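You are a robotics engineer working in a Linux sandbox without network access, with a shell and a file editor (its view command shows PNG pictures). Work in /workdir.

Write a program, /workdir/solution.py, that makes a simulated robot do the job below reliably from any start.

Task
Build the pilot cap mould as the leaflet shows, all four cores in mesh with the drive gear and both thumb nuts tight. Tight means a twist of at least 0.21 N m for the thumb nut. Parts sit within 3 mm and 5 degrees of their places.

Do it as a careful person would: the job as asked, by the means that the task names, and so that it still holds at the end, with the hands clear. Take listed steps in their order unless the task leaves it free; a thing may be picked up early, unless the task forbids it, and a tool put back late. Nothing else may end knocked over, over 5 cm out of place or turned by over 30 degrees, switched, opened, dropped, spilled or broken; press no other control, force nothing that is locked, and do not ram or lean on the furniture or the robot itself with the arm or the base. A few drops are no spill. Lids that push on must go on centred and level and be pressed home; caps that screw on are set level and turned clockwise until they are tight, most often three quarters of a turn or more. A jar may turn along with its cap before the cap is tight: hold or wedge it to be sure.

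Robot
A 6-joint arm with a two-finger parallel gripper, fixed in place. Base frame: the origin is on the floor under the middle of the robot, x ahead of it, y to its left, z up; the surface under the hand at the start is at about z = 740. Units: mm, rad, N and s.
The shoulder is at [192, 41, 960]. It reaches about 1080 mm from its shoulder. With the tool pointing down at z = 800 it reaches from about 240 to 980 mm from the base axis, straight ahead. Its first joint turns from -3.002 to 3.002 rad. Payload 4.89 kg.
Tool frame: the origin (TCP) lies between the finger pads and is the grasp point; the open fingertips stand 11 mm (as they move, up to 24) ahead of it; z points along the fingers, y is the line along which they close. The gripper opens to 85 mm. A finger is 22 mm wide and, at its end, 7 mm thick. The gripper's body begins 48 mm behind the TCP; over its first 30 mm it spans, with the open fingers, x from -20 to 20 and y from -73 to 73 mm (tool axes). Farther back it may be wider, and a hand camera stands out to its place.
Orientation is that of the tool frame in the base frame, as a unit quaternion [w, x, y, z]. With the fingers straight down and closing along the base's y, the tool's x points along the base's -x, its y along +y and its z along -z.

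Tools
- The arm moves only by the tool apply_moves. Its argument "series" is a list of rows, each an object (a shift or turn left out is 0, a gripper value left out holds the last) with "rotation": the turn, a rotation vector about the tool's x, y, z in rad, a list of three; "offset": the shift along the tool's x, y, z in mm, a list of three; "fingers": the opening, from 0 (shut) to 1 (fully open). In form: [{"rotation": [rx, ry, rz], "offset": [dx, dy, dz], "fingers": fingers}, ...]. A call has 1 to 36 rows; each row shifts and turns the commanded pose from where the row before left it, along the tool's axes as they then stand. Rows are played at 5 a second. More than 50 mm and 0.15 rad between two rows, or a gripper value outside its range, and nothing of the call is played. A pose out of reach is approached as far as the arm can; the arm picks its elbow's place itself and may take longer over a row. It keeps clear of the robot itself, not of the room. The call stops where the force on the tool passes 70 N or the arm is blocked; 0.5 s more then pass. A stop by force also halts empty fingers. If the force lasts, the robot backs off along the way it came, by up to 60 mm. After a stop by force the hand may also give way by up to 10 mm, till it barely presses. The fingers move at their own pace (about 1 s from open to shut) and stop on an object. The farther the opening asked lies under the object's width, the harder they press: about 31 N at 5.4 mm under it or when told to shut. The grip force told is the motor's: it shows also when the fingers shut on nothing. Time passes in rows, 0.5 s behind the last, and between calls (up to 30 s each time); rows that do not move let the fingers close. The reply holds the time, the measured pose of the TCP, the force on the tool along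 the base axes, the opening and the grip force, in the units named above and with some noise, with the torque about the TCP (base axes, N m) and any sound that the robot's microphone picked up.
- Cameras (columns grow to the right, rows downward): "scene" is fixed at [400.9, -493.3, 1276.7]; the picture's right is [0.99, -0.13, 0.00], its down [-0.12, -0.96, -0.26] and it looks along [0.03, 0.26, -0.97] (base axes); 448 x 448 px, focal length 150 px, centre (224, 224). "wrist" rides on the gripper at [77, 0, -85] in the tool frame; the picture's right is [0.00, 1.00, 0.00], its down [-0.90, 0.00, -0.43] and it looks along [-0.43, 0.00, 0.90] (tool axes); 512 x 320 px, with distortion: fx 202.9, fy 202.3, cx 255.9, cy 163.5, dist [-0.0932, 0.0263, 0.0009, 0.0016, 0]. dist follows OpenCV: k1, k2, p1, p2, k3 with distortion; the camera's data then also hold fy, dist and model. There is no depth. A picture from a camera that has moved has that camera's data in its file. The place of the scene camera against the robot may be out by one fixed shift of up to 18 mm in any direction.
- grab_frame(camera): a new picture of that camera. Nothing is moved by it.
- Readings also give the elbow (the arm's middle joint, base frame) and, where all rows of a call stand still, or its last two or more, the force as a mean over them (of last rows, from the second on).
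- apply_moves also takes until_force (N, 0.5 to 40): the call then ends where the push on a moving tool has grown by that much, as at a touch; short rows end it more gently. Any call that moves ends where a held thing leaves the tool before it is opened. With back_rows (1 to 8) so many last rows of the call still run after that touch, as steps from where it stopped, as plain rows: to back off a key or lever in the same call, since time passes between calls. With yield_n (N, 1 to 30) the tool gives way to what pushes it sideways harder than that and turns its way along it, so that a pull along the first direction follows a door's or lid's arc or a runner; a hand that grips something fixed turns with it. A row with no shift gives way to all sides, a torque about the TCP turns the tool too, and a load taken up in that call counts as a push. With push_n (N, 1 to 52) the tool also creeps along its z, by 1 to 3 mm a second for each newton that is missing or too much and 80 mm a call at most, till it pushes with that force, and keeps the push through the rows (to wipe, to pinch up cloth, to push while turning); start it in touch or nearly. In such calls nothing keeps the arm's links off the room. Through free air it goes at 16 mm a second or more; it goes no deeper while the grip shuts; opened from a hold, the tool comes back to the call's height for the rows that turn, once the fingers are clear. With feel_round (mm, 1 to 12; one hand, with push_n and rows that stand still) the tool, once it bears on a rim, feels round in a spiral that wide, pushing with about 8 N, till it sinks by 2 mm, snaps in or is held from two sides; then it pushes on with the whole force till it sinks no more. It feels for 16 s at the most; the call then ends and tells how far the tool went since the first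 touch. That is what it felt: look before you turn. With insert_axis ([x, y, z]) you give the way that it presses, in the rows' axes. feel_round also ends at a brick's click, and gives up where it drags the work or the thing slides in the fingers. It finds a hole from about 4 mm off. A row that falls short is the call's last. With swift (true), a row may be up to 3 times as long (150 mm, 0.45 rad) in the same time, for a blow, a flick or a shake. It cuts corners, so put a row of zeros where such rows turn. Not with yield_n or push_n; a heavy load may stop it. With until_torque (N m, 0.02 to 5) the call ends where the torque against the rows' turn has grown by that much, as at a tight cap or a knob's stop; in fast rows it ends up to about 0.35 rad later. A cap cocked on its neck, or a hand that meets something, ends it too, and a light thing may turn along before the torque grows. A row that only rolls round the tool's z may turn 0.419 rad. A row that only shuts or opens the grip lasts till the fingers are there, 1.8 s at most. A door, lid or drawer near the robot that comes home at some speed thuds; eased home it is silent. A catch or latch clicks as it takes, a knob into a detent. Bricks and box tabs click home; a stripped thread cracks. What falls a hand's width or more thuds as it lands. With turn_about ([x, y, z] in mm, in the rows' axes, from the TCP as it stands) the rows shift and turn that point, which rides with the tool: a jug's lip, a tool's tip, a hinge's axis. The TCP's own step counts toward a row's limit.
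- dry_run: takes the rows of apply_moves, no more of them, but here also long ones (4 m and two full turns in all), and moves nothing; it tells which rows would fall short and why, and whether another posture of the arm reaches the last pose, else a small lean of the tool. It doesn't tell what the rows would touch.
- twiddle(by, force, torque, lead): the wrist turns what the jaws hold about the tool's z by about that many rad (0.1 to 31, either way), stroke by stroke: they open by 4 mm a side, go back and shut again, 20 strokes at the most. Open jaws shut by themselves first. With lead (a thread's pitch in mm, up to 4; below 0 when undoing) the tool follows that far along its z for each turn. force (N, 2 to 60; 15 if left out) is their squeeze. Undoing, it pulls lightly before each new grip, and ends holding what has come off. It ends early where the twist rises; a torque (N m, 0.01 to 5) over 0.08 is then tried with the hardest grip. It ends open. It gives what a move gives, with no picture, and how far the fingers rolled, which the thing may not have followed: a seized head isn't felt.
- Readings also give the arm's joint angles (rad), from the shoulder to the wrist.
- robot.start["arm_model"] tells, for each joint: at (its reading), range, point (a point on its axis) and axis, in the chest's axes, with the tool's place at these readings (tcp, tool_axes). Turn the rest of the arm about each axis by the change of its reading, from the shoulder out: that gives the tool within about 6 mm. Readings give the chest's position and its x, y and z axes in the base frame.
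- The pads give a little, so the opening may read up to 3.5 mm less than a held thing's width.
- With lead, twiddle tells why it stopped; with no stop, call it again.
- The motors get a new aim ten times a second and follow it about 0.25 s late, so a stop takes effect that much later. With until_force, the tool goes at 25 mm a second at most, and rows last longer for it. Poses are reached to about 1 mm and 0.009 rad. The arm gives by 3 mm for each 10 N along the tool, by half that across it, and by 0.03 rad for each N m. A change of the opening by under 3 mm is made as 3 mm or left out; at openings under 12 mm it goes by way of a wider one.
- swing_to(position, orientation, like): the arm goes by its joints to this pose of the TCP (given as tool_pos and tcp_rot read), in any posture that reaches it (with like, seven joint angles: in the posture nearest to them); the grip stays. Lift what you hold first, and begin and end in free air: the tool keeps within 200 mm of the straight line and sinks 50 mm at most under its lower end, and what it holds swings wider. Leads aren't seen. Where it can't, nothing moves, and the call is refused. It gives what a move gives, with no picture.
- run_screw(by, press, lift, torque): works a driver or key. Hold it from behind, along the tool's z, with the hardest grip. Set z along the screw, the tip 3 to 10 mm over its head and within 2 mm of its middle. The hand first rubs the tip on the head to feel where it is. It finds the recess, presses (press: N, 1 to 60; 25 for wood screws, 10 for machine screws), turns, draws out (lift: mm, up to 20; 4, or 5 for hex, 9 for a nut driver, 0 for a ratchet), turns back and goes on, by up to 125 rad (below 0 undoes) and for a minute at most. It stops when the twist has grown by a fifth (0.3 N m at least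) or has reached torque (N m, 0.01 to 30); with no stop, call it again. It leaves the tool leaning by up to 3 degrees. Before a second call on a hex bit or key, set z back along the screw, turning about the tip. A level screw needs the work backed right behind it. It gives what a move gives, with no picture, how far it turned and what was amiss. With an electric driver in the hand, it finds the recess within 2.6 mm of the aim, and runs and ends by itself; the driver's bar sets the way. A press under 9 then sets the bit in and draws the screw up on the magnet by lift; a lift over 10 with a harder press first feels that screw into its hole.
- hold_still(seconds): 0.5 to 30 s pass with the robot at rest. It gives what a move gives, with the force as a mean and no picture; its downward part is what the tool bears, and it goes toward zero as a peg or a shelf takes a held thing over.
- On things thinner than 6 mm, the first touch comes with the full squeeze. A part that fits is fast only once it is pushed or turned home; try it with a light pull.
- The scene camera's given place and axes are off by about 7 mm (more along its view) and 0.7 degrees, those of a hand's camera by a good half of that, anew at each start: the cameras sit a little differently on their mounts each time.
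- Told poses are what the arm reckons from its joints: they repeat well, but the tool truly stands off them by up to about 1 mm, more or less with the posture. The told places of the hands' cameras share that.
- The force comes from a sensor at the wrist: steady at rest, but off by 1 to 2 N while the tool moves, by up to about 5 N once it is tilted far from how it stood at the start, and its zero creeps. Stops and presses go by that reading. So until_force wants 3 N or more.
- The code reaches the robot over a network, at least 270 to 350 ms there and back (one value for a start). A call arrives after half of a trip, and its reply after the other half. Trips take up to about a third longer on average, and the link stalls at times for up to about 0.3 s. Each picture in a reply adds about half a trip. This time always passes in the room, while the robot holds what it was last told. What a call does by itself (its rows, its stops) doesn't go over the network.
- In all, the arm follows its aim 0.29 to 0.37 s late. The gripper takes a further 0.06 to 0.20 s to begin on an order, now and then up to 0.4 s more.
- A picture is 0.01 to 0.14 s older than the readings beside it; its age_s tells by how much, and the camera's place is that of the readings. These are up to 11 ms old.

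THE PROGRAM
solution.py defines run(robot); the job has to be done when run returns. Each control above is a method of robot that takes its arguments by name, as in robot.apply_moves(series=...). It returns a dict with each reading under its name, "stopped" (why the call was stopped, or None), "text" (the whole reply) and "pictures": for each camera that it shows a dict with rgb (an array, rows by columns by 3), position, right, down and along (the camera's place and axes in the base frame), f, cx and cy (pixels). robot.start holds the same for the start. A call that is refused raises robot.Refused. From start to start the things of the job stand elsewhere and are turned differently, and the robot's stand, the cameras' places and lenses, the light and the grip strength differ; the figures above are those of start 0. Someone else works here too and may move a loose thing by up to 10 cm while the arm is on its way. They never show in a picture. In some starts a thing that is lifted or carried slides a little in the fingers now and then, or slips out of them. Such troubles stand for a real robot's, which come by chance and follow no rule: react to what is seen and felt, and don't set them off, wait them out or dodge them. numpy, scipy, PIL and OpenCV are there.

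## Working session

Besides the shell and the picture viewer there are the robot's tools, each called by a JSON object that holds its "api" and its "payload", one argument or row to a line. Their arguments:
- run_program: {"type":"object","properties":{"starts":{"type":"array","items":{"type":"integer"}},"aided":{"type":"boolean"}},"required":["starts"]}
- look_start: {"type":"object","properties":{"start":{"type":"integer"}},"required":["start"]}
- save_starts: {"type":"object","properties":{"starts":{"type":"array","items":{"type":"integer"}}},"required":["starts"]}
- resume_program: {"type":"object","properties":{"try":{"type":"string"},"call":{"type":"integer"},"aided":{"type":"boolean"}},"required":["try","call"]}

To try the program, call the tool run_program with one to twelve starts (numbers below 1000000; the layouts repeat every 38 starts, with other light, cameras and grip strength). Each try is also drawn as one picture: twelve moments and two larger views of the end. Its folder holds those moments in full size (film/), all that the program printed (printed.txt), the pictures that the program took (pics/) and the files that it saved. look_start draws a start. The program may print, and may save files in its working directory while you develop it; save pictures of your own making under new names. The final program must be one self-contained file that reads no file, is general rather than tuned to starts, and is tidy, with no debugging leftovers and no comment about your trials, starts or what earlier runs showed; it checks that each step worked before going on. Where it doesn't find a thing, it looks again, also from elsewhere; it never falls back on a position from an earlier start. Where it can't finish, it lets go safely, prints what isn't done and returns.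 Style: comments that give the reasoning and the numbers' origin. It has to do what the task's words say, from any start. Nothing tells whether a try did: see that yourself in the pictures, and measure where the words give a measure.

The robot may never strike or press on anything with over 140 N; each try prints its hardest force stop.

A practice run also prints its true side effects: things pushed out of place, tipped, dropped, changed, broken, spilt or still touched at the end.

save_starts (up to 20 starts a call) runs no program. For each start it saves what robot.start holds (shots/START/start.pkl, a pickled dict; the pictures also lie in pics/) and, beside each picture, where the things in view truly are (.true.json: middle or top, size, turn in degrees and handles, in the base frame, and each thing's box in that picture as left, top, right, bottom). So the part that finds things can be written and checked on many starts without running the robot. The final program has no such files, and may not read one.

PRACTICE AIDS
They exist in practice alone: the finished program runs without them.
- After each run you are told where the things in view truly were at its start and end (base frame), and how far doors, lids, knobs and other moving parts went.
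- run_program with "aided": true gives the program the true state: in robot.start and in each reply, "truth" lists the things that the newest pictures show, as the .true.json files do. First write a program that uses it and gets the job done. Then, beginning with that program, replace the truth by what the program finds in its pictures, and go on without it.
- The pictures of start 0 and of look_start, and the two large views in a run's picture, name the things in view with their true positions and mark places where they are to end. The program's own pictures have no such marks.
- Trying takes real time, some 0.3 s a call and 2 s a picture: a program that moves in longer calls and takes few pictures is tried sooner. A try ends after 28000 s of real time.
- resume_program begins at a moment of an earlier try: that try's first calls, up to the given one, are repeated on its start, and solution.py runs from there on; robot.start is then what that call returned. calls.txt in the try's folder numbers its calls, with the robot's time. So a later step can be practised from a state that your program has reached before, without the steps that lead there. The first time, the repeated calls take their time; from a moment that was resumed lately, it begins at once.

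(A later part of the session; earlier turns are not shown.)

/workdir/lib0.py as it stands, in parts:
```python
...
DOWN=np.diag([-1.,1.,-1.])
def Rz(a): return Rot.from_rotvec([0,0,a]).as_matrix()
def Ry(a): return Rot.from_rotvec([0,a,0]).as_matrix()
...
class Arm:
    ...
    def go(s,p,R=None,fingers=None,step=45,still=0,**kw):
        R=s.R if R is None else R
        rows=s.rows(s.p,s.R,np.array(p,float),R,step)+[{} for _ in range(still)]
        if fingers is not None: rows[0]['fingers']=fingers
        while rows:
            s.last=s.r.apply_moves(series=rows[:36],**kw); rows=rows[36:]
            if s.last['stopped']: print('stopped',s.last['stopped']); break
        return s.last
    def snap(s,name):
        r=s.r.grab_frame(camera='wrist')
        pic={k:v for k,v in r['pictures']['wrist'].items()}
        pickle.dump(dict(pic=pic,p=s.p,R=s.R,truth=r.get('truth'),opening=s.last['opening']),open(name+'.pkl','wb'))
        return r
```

{"api": "run_program", "payload": {
  "starts": [0],
  "aided": true
}}

```text
start 0: the program ran to its end; ended at 19 s after 14 calls; force stops 0; side effects: none; picture: runs/004_start0/film.png
truly, at the start (base frame, mm): bronze bush middle [689.0, 202.0, 754.0], turned -39.0 degrees; geared core middle [809.0, -7.0, 780.0], turned 149.0 degrees; bronze bush middle [476.0, -216.0, 754.0], turned -159.0 degrees; geared core middle [765.0, 223.0, 780.0], turned -12.0 degrees; bronze bush middle [504.0, -65.0, 754.0], turned -49.0 degrees; geared core middle [730.0, -184.0, 780.0], turned -95.0 degrees; bronze bush middle [842.0, 109.0, 754.0], turned -44.0 degrees; geared core middle [504.0, 89.0, 780.0], turned -109.0 degrees; drive gear middle [498.0, -576.0, 753.0], turned 107.0 degrees; guide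 pillar middle [622.0, -18.0, 796.0], turned -92.0 degrees; black spacer middle [505.0, -336.0, 759.0], turned -159.0 degrees; guide pillar middle [686.0, -20.0, 796.0], turned -92.0 degrees; black spacer middle [733.0, -447.0, 759.0], turned 152.0 degrees; stripper plate middle [733.0, -659.0, 775.0], turned -171.0 degrees; thumb nut middle [486.0, -390.0, 748.0], turned 104.0 degrees; thumb nut middle [507.0, -286.0, 748.0], turned 67.0 degrees
truly, at the end (base frame, mm): geared core middle [809.0, -7.0, 780.0], turned 149.0 degrees; bronze bush middle [476.0, -216.0, 754.0], turned -159.0 degrees; geared core middle [765.0, 223.0, 780.0], turned -12.0 degrees; bronze bush middle [504.0, -65.0, 754.0], turned -49.0 degrees; geared core middle [730.0, -184.0, 780.0], turned -95.0 degrees; bronze bush middle [842.0, 109.0, 754.0], turned -44.0 degrees; geared core middle [504.0, 89.0, 780.0], turned -109.0 degrees; drive gear middle [498.0, -576.0, 753.0], turned 107.0 degrees; guide pillar middle [622.0, -18.0, 796.0], turned -92.0 degrees; black spacer middle [505.0, -336.0, 759.0], turned -159.0 degrees; guide pillar middle [686.0, -20.0, 796.0], turned -92.0 degrees; black spacer middle [733.0, -447.0, 759.0], turned 152.0 degrees; stripper plate middle [733.0, -659.0, 775.0], turned -171.0 degrees; thumb nut middle [486.0, -390.0, 748.0], turned 104.0 degrees; thumb nut middle [507.0, -286.0, 748.0], turned 67.0 degrees; core holder middle [657.0, 41.0, 754.0], turned -92.0 degrees
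joints allow a turn about the tool's z of: [3.491, -2.443]
chest position: [-0.1, 0.1, 959.9]
chest axes: [[1.0, 0.0, 0.0], [0.0, 1.0, 0.0], [0.0, 0.0, 1.0]]
3.2063827514648438 t: 7.5
tool_pos: [760.1, -200.0, 1000.1]
tcp_rot: [0.249, 0.001, 0.968, 0.0]
force: [-0.5, 0.1, 1.5]
mean force: [0.71, 0.36, 1.37]
ft_torque: [-0.02, 0.05, -0.02]
opening: 85.2
grasp_force: 0.1
joint angles: [-0.548, 0.396, 0.0, 1.658, 2.494, 1.318, -0.49]
elbow: [203.9, -80.0, 1352.0]
joints allow a turn about the tool's z of: [3.491, -2.443]
chest position: [-0.1, 0.1, 959.9]
chest axes: [[1.0, 0.0, 0.0], [0.0, 1.0, 0.0], [0.0, 0.0, 1.0]]
2.47629714012146 t: 10.0
tool_pos: [780.6, -280.3, 960.3]
tcp_rot: [0.248, -0.004, 0.969, 0.0]
force: [0.5, 1.3, 0.6]
mean force: [0.83, 0.5, 0.73]
ft_torque: [-0.15, 0.12, -0.09]
opening: 85.2
grasp_force: 0.0
joint angles: [-0.637, 0.541, 0.0, 1.539, 2.494, 1.279, -0.585]
elbow: [240.2, -124.9, 1324.0]
joints allow a turn about the tool's z of: [3.491, -2.443]
chest position: [-0.1, 0.1, 959.9]
chest axes: [[1.0, 0.0, 0.0], [0.0, 1.0, 0.0], [0.0, 0.0, 1.0]]
2.5632128715515137 t: 12.8
tool_pos: [780.4, -119.6, 959.9]
tcp_rot: [0.248, 0.001, 0.969, 0.0]
force: [0.3, -0.4, 0.4]
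mean force: [0.26, 0.2, 0.51]
ft_torque: [0.07, 0.06, 0.02]
opening: 85.2
grasp_force: 0.0
joint angles: [-0.415, 0.449, 0.0, 1.705, 2.618, 1.377, -0.368]
elbow: [231.1, -68.2, 1343.0]
joints allow a turn about the tool's z of: [3.316, -2.618]
chest position: [-0.1, 0.1, 959.9]
chest axes: [[1.0, 0.0001, 0.0], [-0.0001, 1.0, 0.0], [0.0, 0.0, 1.0]]
2.7066128253936768 t: 15.6
tool_pos: [739.2, -280.5, 900.7]
tcp_rot: [0.247, 0.0, 0.969, -0.001]
force: [0.0, 0.4, 0.7]
mean force: [0.05, 0.05, 0.8]
ft_torque: [-0.02, 0.05, -0.03]
opening: 85.2
grasp_force: 0.1
joint angles: [-0.675, 0.545, 0.0, 1.716, 2.663, 1.269, -0.613]
elbow: [235.8, -131.9, 1322.9]
joints allow a turn about the tool's z of: [3.665, -2.443]
chest position: [-0.1, 0.1, 959.9]
chest axes: [[1.0, -0.0001, 0.0], [0.0001, 1.0, 0.0], [0.0, 0.0, 1.0]]
3.078569173812866 t: 18.4
tool_pos: [740.2, -120.1, 900.1]
tcp_rot: [0.247, 0.0, 0.969, -0.002]
force: [-0.2, 0.2, 0.8]
mean force: [0.2, 0.84, 1.03]
ft_torque: [0.0, 0.02, -0.01]
opening: 85.2
grasp_force: 0.0
joint angles: [-0.443, 0.461, 0.0, 1.876, 2.796, 1.367, -0.393]
elbow: [234.0, -75.0, 1341.0]
joints allow a turn about the tool's z of: [3.316, -2.618]
chest position: [-0.1, 0.1, 959.9]
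chest axes: [[1.0, 0.0001, 0.0], [-0.0001, 1.0, 0.0], [0.0, 0.0, 1.0]]
```

```bash
cd /workdir; ls -R runs/004_start0 | head -70; head -40 runs/004_start0/printed.txt; cat runs/004_start0/calls.txt | cut -c1-200; ls
```

```text
runs/004_start0:
a0.pkl
b0.pkl
b1.pkl
b2.pkl
b3.pkl
b4.pkl
b5.pkl
calls.txt
film
film.png
pics
printed.txt
solution.py

runs/004_start0/film:
00_0s.png
01_0s.png
02_5s.png
03_5s.png
04_5s.png
05_10s.png
06_10s.png
07_16s.png
08_16s.png
09_16s.png
10_19s.png
11_19s.png

runs/004_start0/pics:
000_scene.json
000_scene.png
000_wrist.json
000_wrist.png
002_wrist.json
002_wrist.png
005_wrist.json
005_wrist.png
007_wrist.json
007_wrist.png
009_wrist.json
009_wrist.png
012_wrist.json
012_wrist.png
015_wrist.json
015_wrist.png
017_wrist.json
017_wrist.png
2.3227715492248535 t: 2.2
tool_pos: [500.1, -198.8, 1079.3]
tcp_rot: [0.0, 0.0, 1.0, 0.0]
force: [-0.4, -1.3, 0.0]
ft_torque: [0.18, -0.06, 0.0]
opening: 85.2
grasp_force: 0.0
joint angles: [-0.705, -0.054, 0.0, 1.785, 1.731, 1.573, -0.705]
elbow: [47.0, 20.0, 1383.9]
joints allow a turn about the tool's z of: [3.665, -2.269]
chest position: [-0.1, 0.1, 959.9]
chest axes: [[1.0, 0.0001, 0.0], [-0.0001, 1.0, 0.0], [0.0, 0.0, 1.0]] dict_keys(['stopped', 'text', 't', 'tool_pos', 'tcp_rot', 'force', 'ft_torque', 'opening', 'grasp_force', 'joint angles', 'elbow', "joints allow a turn about the tool's z of", 'chest position', 'chest axes', 'truth', 'pictures']) <class 'dict'> dict_keys([])
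1.2779717445373535 taken dict_keys(['stopped', 'text', 'taken', 'truth', 'pictures'])
2.5256175994873047 t: 5.1
tool_pos: [699.7, -200.5, 1050.4]
tcp_rot: [0.149, 0.001, 0.989, 0.001]
force: [-1.0, -0.6, 1.1]
mean force: [0.3, -0.12, 0.96]
ft_torque: [0.11, -0.08, 0.02]
opening: 85.2
grasp_force: 0.0
joint angles: [-0.564, 0.276, 0.0, 1.587, 2.115, 1.41, -0.543]
elbow: [160.9, -56.0, 1368.9]
joints allow a turn about the tool's z of: [3.491, -2.443]
chest position: [-0.1, 0.1, 959.9]
chest axes: [[1.0, 0.0, 0.0], [0.0, 1.0, 0.0], [0.0, 0.0, 1.0]]
3.2063827514648438 t: 7.5
tool_pos: [760.1, -200.0, 1000.1]
tcp_rot: [0.249, 0.001, 0.968, 0.0]
force: [-0.5, 0.1, 1.5]
mean force: [0.71, 0.36, 1.37]
ft_torque: [-0.02, 0.05, -0.02]
opening: 85.2
grasp_force: 0.1
joint angles: [-0.548, 0.396, 0.0, 1.658, 2.494, 1.318, -0.49]
elbow: [203.9, -80.0, 1352.0]
joints allow a turn about the tool's z of: [3.491, -2.443]
chest position: [-0.1, 0.1, 959.9]
chest axes: [[1.0, 0.0, 0.0], [0.0, 1.0, 0.0], [0.0, 0.0, 1.0]]
2.47629714012146 t: 10.0
1 2.2 s apply_moves
2 2.5 s grab_frame
3 5.1 s apply_moves
4 5.5 s grab_frame
5 7.5 s apply_moves
6 7.8 s grab_frame
7 10.0 s apply_moves
8 10.4 s grab_frame
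9 12.8 s apply_moves
10 13.2 s grab_frame
11 15.6 s apply_moves
12 16.0 s grab_frame
13 18.4 s apply_moves
14 18.7 s grab_frame
lib0.py
pics
runs
shots
solution.py
start0
v
```

View /workdir/runs/004_start0/film.png

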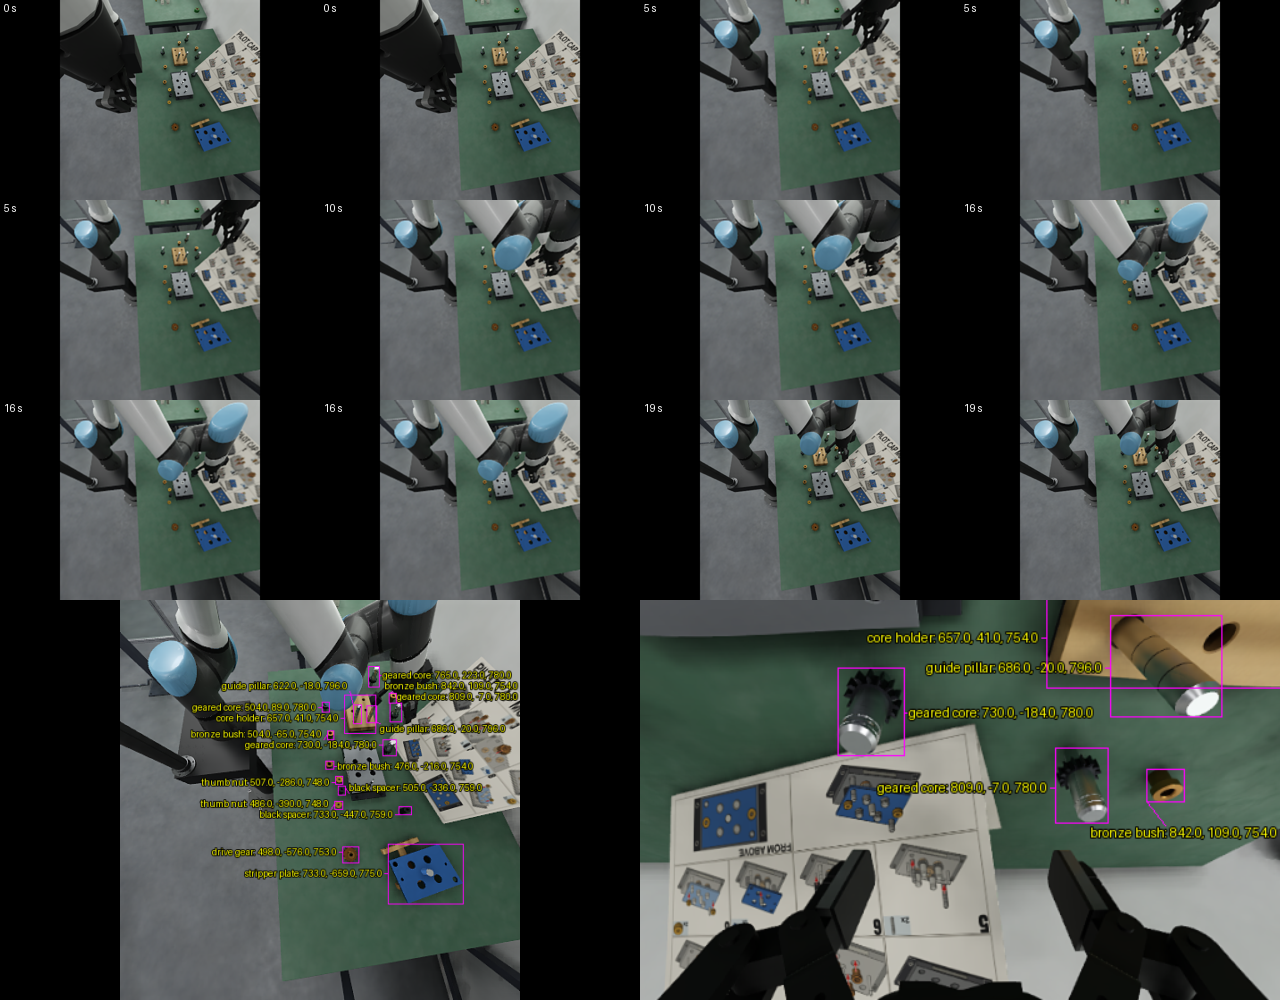

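```bash
cd /workdir; python3 - <<'E'
import pickle,numpy as np,cv2
P=[pickle.load(open(f'runs/004_start0/b{i}.pkl','rb'))['pic']['rgb'][::-1,::-1] for i in range(6)]
im=np.vstack([np.hstack(P[2*r:2*r+2]) for r in range(3)])
cv2.imwrite('v/a.png',cv2.resize(im[...,::-1],None,fx=1.7,fy=1.7,interpolation=cv2.INTER_CUBIC))
E
```

```text
(no output)
```

View /workdir/v/a.png

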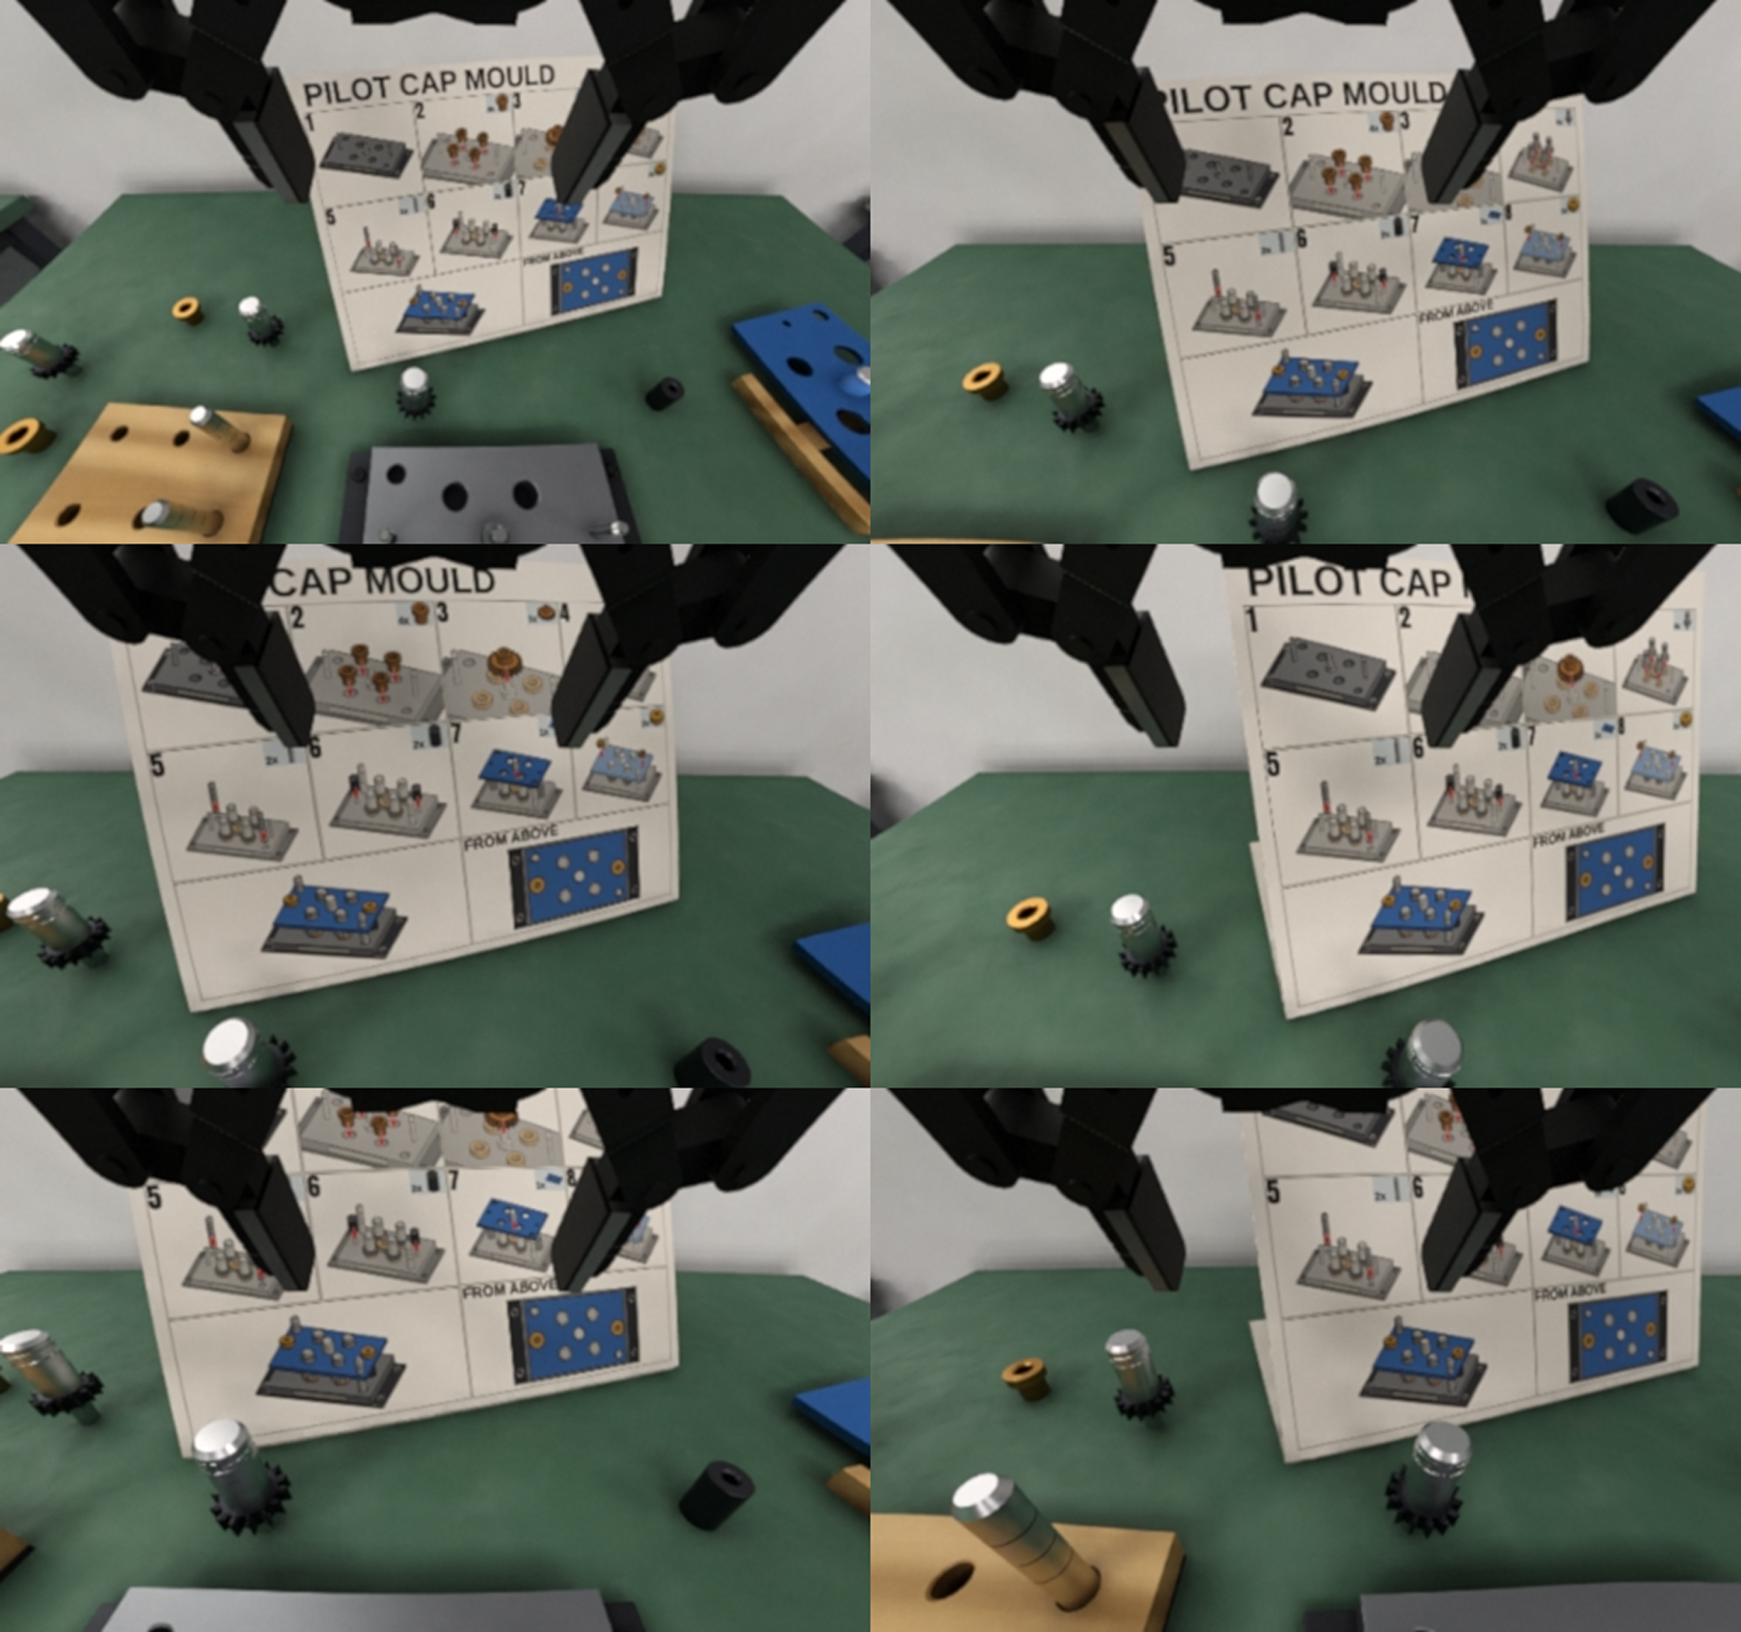

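```bash
cd /workdir; cat > cam.py <<'E'
import numpy as np, cv2, pickle
class Cam:
    def __init__(s,pic):
        s.rgb=pic['rgb']; s.c=np.array(pic['position'],float)
        M=np.array([pic['right'],pic['down'],pic['along']],float)
        u,_,vt=np.linalg.svd(M); s.M=u@vt
        s.K=np.array([[pic['f'],0,pic['cx']],[0,pic.get('fy',pic['f']),pic['cy']],[0,0,1.]])
        s.d=np.array(pic.get('dist',np.zeros(5)),float)
    def proj(s,P):
        P=np.asarray(P,float); q=(P-s.c)@s.M.T
        x=q[...,0]/q[...,2]; y=q[...,1]/q[...,2]; r2=x*x+y*y
        k1,k2,p1,p2,k3=s.d; g=1+r2*(k1+r2*(k2+r2*k3))
        xd=x*g+2*p1*x*y+p2*(r2+2*x*x); yd=y*g+p1*(r2+2*y*y)+2*p2*x*y
        return np.stack([s.K[0,0]*xd+s.K[0,2],s.K[1,1]*yd+s.K[1,2]],-1)
    def ray(s,uv):
        uv=np.asarray(uv,float); sh=uv.shape[:-1]
        n=cv2.undistortPointsIter(uv.reshape(-1,1,2),s.K,s.d,None,None,(3,30,1e-9)).reshape(-1,2)
        d=np.c_[n,np.ones(len(n))]@s.M
        return (d/np.linalg.norm(d,axis=1,keepdims=True)).reshape(sh+(3,))
    def at_z(s,uv,z):
        d=s.ray(uv); return s.c+d*((z-s.c[2])/d[...,2])[...,None]
def tri(obs):
    A=np.zeros((3,3));b=np.zeros(3)
    for c,uv in obs:
        d=c.ray(uv);Pm=np.eye(3)-np.outer(d,d);A+=Pm;b+=Pm@c.c
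    P=np.linalg.solve(A,b)
    return P,[np.round(c.proj(P)-uv,1) for c,uv in obs]
def load(f):
    d=pickle.load(open(f,'rb')); c=Cam(d['pic']); c.meta=d; return c
E
python3 - <<'E'
from cam import *
C=[load(f'runs/004_start0/b{i}.pkl') for i in range(6)]
def uv(i,x,y):
    x=(x+.5)/1.7-.5-512*(i%2); y=(y+.5)/1.7-.5-320*(i//2); return (C[i],np.array([511-x,319-y]))
print(tri([uv(0,352,371),uv(1,1190,469),uv(2,191,1012),uv(3,1287,1019),uv(5,1285,1463)]))
print(tri([uv(0,662,296),uv(1,1589,361),uv(2,679,899),uv(3,1697,893),uv(5,1698,1366)]))
print(tri([uv(0,421,111),uv(1,1290,127),uv(2,297,617),uv(3,1405,615)]))
E
```

```text
(array([ 772.30199784, -107.18024425,  744.55063176]), [array([0. , 0.3]), array([-0.1, -0.7]), array([-0.1,  0.3]), array([ 0.6, -0.3]), array([-0.5,  0.2])])
(array([ 878.81369709, -515.92344169,  741.54787629]), [array([-0.1,  0.3]), array([-0.2, -0.2]), array([ 0.2, -0.1]), array([ 0.6, -0.1]), array([-0.6,  0. ])])
(array([ 925.26745609, -187.42374047,  971.29952326]), [array([0.2, 0.5]), array([0.8, 0.3]), array([-0.2, -0.2]), array([-1. , -0.9])])
```

```bash
cd /workdir; cat >> lib0.py <<'E'
CAM_T=np.array([77.,0,-85]); CAM_R=np.array([[0,1,0],[-0.9029,0,-0.4298],[-0.4298,0,0.9029]])
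def look(cam,target,dip=0.0,yaw=0.0):
    """tool pose with camera at cam, target dip rad above the picture's centre"""
    cam=np.array(cam,float); d=np.array(target,float)-cam; d/=np.linalg.norm(d)
    if np.hypot(d[0],d[1])>1e-3: yaw=np.arctan2(d[1],d[0])
    el=np.arctan2(np.hypot(d[0],d[1]),-d[2])+dip
    R=Rz(yaw)@Ry(-(el-np.arcsin(0.4298)))@DOWN
    return cam-R@CAM_T,R
E
cat lib0.py > solution.py; cat >> solution.py <<'E'
def run(robot):
    a=Arm(robot)
    a.go([550,-250,1080],DOWN)
    o=np.array([772.3,-107.2,744.]);u=np.array([.252,-.968,0]);n=np.array([.968,.252,0]);up=n*.491+np.array([0,0,.871]);nn=-n*.871+np.array([0,0,.491])
    for i,(s,h) in enumerate([(110,225),(210,225),(320,225),(320,140),(210,140),(110,140),(110,70),(310,70)]):
        T=o+u*s+up*h
        p,R=look(T+nn*150,T,0.15)
        a.go(p,R,still=1); a.snap('l%d'%i)
    a.go([600,-300,1000],DOWN)
    k=0
    for name,T,views in [('gear',[498,-576,753],[(-1.3,0.35,130),(-1.3,0.9,130),(-1.3,1.57,150)]),
                   ('plate',[733,-659,775],[(-0.8,1.57,200),(-0.8,0.9,200),(-0.3,0.4,200)]),
                   ('nut',[495,-350,750],[(-1.0,0.45,150),(-1.0,1.0,140),(-1.0,1.57,150)]),
                   ('bush',[476,-216,754],[(0.9,0.45,130),(0.9,1.0,140),(0.9,1.57,150)]),
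                   ('core',[504,89,780],[(1.3,0.2,150),(1.3,0.8,160),(1.3,1.57,190)]),
                   ('base',[600,-220,790],[(0,1.57,210),(0,1.0,200),(0,0.5,200),(-1.0,0.8,200)]),
                   ('pillar',[622,-18,796],[(0.3,0.4,170)])]:
        for j,(az,el,d) in enumerate(views):
            T=np.array(T,float)
            c=T-d*np.array([np.cos(az)*np.cos(el),np.sin(az)*np.cos(el),-np.sin(el)])
            p,R=look(c,T,0.2,az)
            if j==0:
                a.go(np.r_[a.p[:2],1000]); a.go(np.r_[p[:2],1000],R)
            r=a.go(p,R,still=1); print(name,j,np.round(p),r['tool_pos']); a.snap(name+str(j))
E
```

```text
(no output)
```

{"api": "run_program", "payload": {
  "starts": [0],
  "aided": true
}}

```text
start 0: the program ran to its end; ended at 113 s after 72 calls; force stops 0; side effects: none; picture: runs/005_start0/film.png
truly, at the start (base frame, mm): bronze bush middle [689.0, 202.0, 754.0], turned -39.0 degrees; geared core middle [809.0, -7.0, 780.0], turned 149.0 degrees; bronze bush middle [476.0, -216.0, 754.0], turned -159.0 degrees; geared core middle [765.0, 223.0, 780.0], turned -12.0 degrees; bronze bush middle [504.0, -65.0, 754.0], turned -49.0 degrees; geared core middle [730.0, -184.0, 780.0], turned -95.0 degrees; bronze bush middle [842.0, 109.0, 754.0], turned -44.0 degrees; geared core middle [504.0, 89.0, 780.0], turned -109.0 degrees; drive gear middle [498.0, -576.0, 753.0], turned 107.0 degrees; guide pillar middle [622.0, -18.0, 796.0], turned -92.0 degrees; black spacer middle [505.0, -336.0, 759.0], turned -159.0 degrees; guide pillar middle [686.0, -20.0, 796.0], turned -92.0 degrees; black spacer middle [733.0, -447.0, 759.0], turned 152.0 degrees; stripper plate middle [733.0, -659.0, 775.0],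 turned -171.0 degrees; thumb nut middle [486.0, -390.0, 748.0], turned 104.0 degrees; thumb nut middle [507.0, -286.0, 748.0], turned 67.0 degrees
truly, at the end (base frame, mm): bronze bush middle [689.0, 202.0, 754.0], turned -39.0 degrees; geared core middle [809.0, -7.0, 780.0], turned 149.0 degrees; bronze bush middle [476.0, -216.0, 754.0], turned -159.0 degrees; geared core middle [765.0, 223.0, 780.0], turned -12.0 degrees; bronze bush middle [504.0, -65.0, 754.0], turned -49.0 degrees; geared core middle [730.0, -184.0, 780.0], turned -95.0 degrees; bronze bush middle [842.0, 109.0, 754.0], turned -44.0 degrees; geared core middle [504.0, 89.0, 780.0], turned -109.0 degrees; drive gear middle [498.0, -576.0, 753.0], turned 107.0 degrees; guide pillar middle [622.0, -18.0, 796.0], turned -92.0 degrees; black spacer middle [505.0, -336.0, 759.0], turned -159.0 degrees; guide pillar middle [686.0, -20.0, 796.0], turned -92.0 degrees; black spacer middle [733.0, -447.0, 759.0], turned 152.0 degrees; stripper plate middle [733.0, -659.0, 775.0], turned -171.0 degrees; thumb nut middle [486.0, -390.0, 748.0], turned 104.0 degrees; thumb nut middle [507.0, -286.0, 748.0], turned 67.0 degrees
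gear 0 [ 496. -568.  814.] [495.4, -568.2, 814.1]
gear 1 [ 505. -600.  809.] [504.6, -599.2, 808.8]
gear 2 [ 512. -628.  802.] [512.2, -628.6, 802.9]
plate 0 [ 771. -698.  874.] [565.2, -640.5, 995.5]
plate 1 [ 720. -645.  886.] [720.2, -645.2, 887.1]
plate 2 [ 666. -638.  863.] [664.9, -638.0, 863.3]
nut 0 [ 484. -333.  820.] [483.5, -332.5, 819.4]
nut 1 [ 508. -371.  812.] [508.5, -370.9, 812.6]
nut 2 [ 524. -396.  799.] [524.2, -395.4, 798.6]
bush 0 [ 474. -218.  815.] [474.0, -217.0, 814.7]
bush 1 [ 491. -197.  816.] [492.0, -197.1, 816.7]
bush 2 [ 510. -174.  803.] [509.5, -173.5, 802.8]
core 0 [494.  53. 843.] [493.1, 54.0, 842.4]
core 1 [503.  87. 860.] [503.4, 86.8, 860.3]
core 2 [518. 141. 869.] [518.3, 140.9, 869.0]
base 0 [ 654. -220.  899.] [654.2, -221.0, 898.6]
base 1 [ 592. -220.  902.] [592.6, -219.5, 902.2]
base 2 [ 539. -220.  885.] [539.3, -220.4, 885.3]
base 3 [ 584. -195.  899.] [583.4, -194.3, 898.2]
pillar 0 [582. -31. 873.] [580.8, -30.3, 872.2]
```

```bash
cd /workdir; cat > mont.py <<'E'
import sys,pickle,numpy as np,cv2
def mont(files,out,cols=2,scale=1.7,rot=True,crop=None,gamma=1.0):
    P=[]
    for f in files:
        im=pickle.load(open(f,'rb'))['pic']['rgb'] if f.endswith('pkl') else cv2.imread(f)[...,::-1]
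        if rot: im=im[::-1,::-1]
        if crop: im=im[crop[1]:crop[3],crop[0]:crop[2]]
        P.append(im)
    while len(P)%cols: P.append(P[0]*0)
    im=np.vstack([np.hstack(P[cols*r:cols*r+cols]) for r in range(len(P)//cols)])
    im=(255*(im/255.)**gamma).astype(np.uint8)
    cv2.imwrite(out,cv2.resize(im[...,::-1],None,fx=scale,fy=scale,interpolation=cv2.INTER_CUBIC))
E
python3 - <<'E'
from mont import *
mont([f'runs/005_start0/l{i}.pkl' for i in range(8)],'v/a.png',2,2.0,crop=(66,100,446,290))
mont([f'runs/005_start0/{n}{i}.pkl' for n in ('gear','nut','bush','core') for i in range(3)],'v/b.png',3,2.6,crop=(156,120,356,280),gamma=0.7)
E
```

```text
(no output)
```

View /workdir/v/a.png

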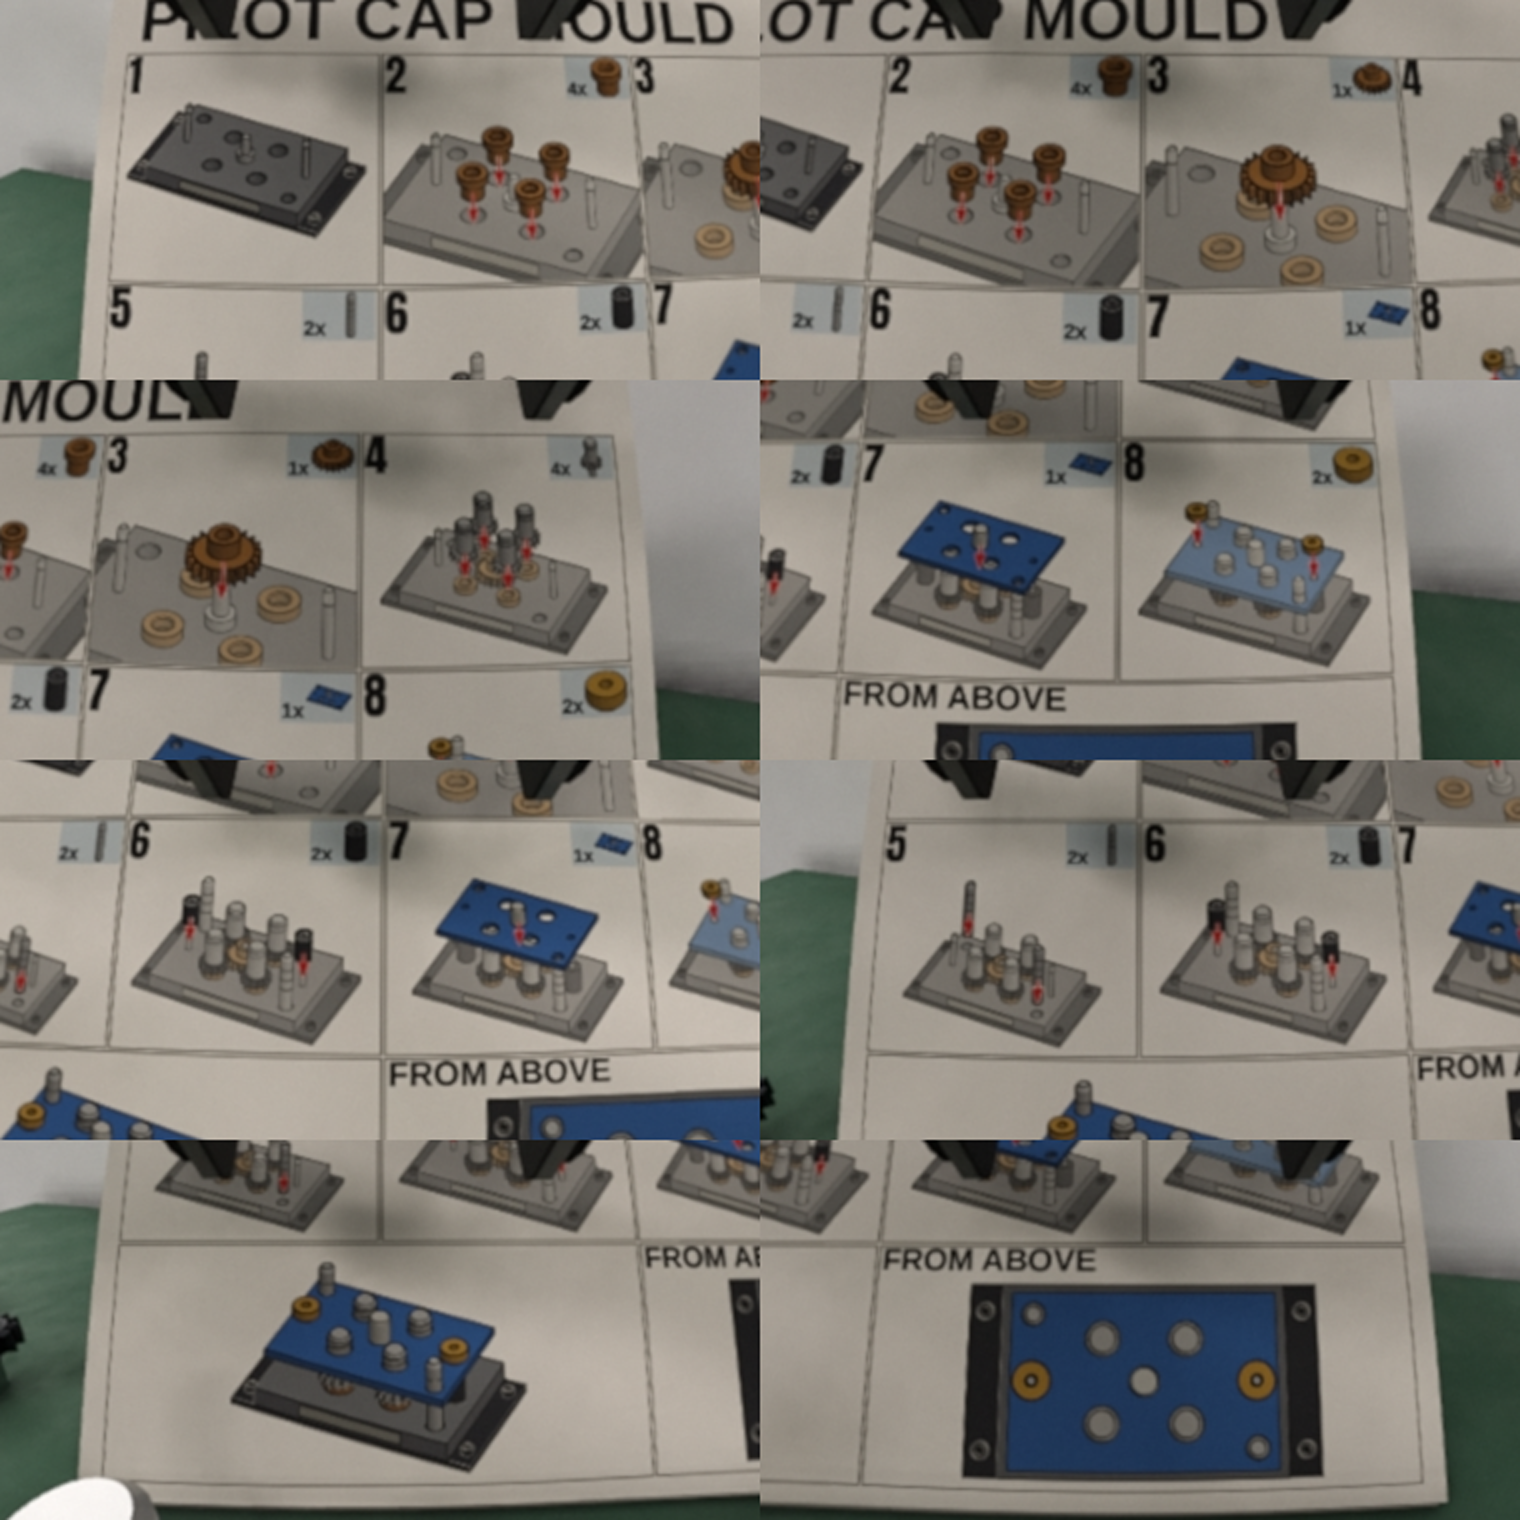

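View /workdir/v/b.png

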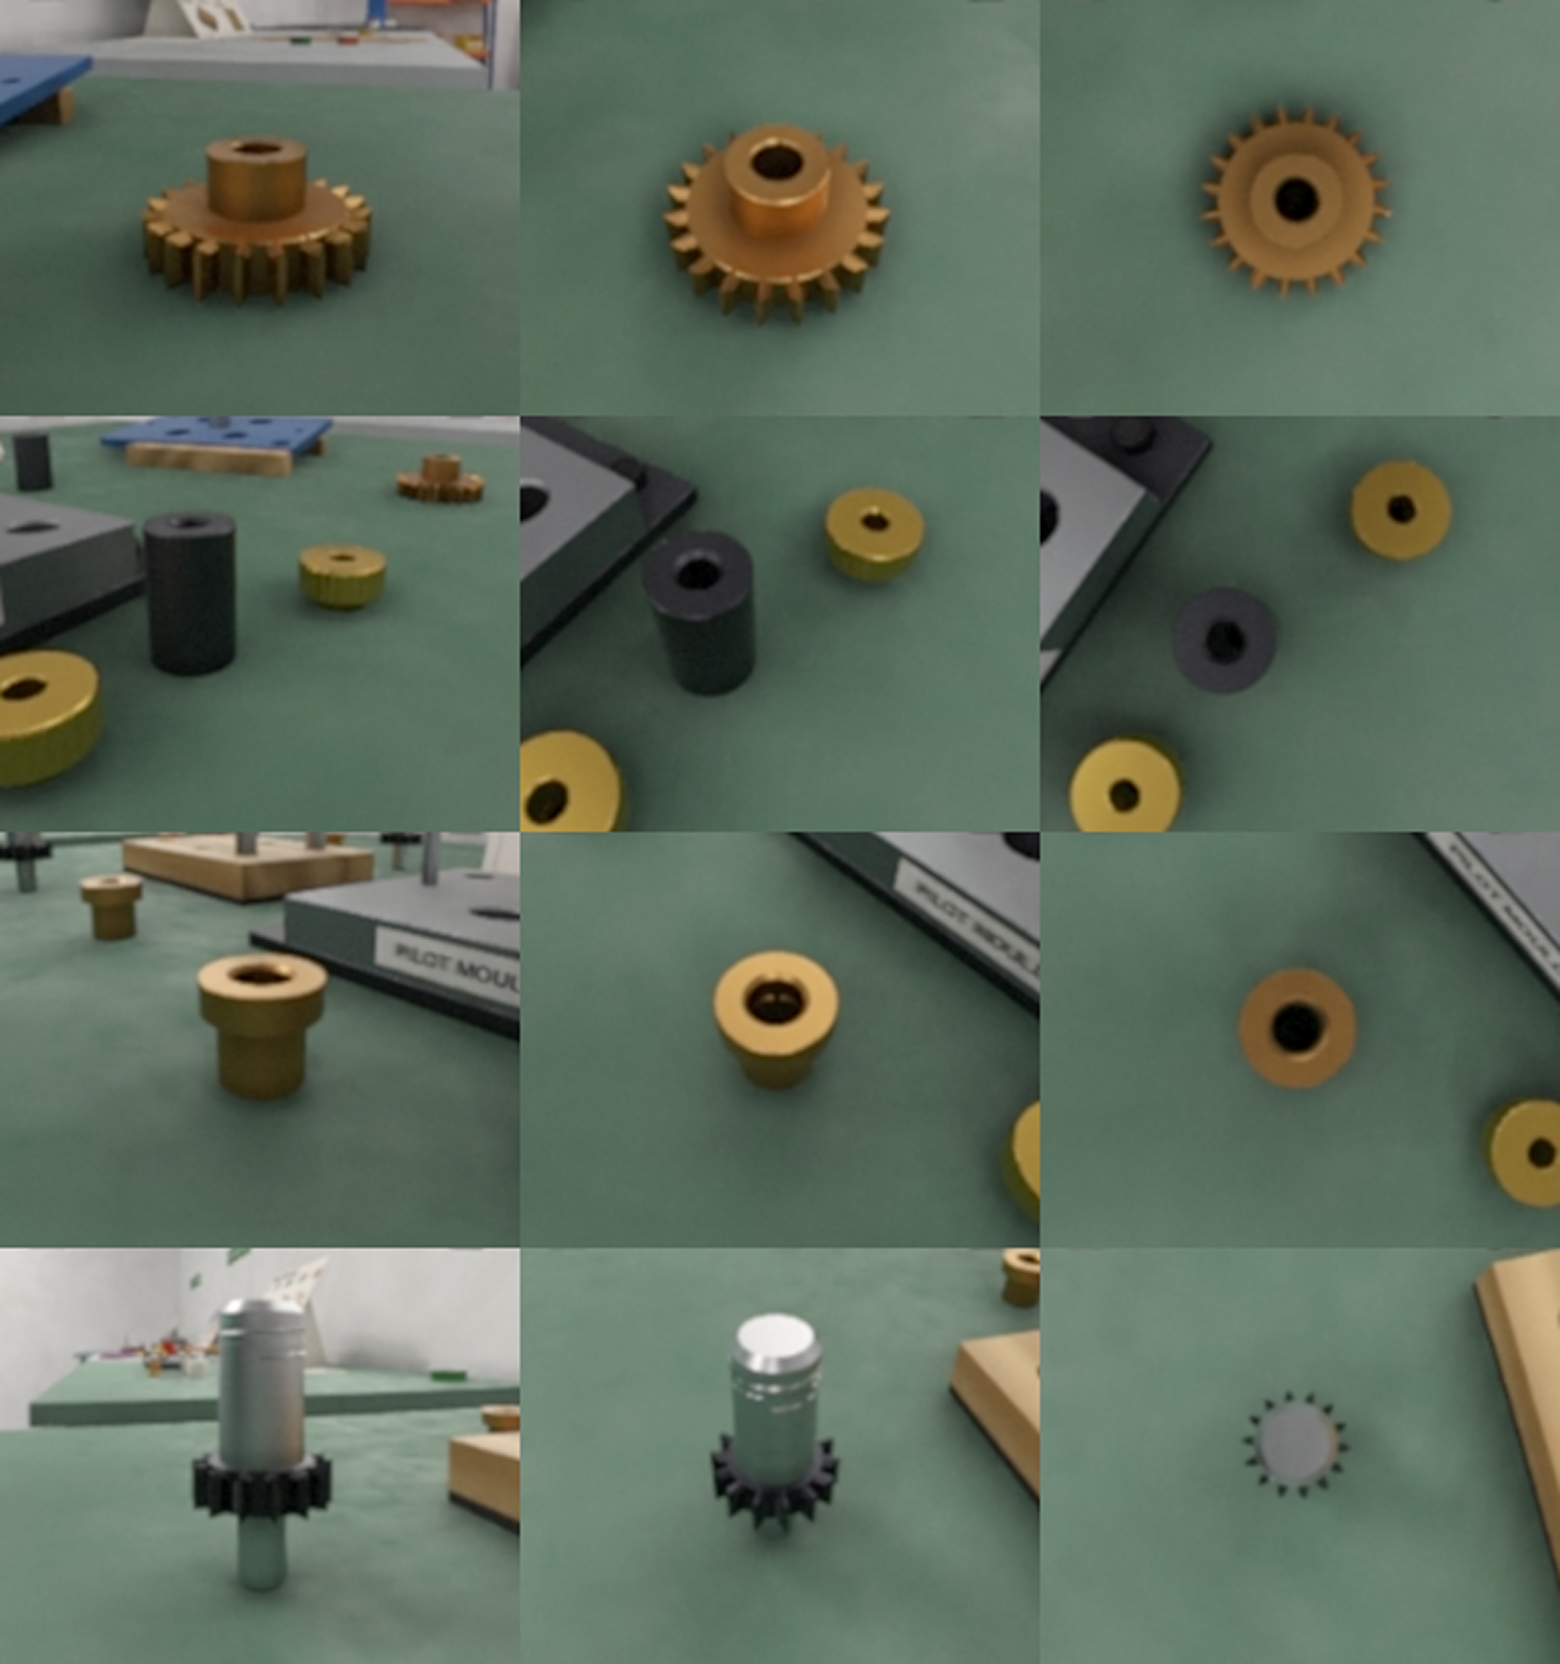

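```bash
cd /workdir; python3 - <<'E'
from mont import *
mont([f'runs/005_start0/{n}.pkl' for n in ('base0','base1','base2','base3','plate1','plate2','pillar0','plate0')],'v/b.png',2,2.0,crop=(56,90,456,320),gamma=0.8)
E
```

```text
(no output)
```

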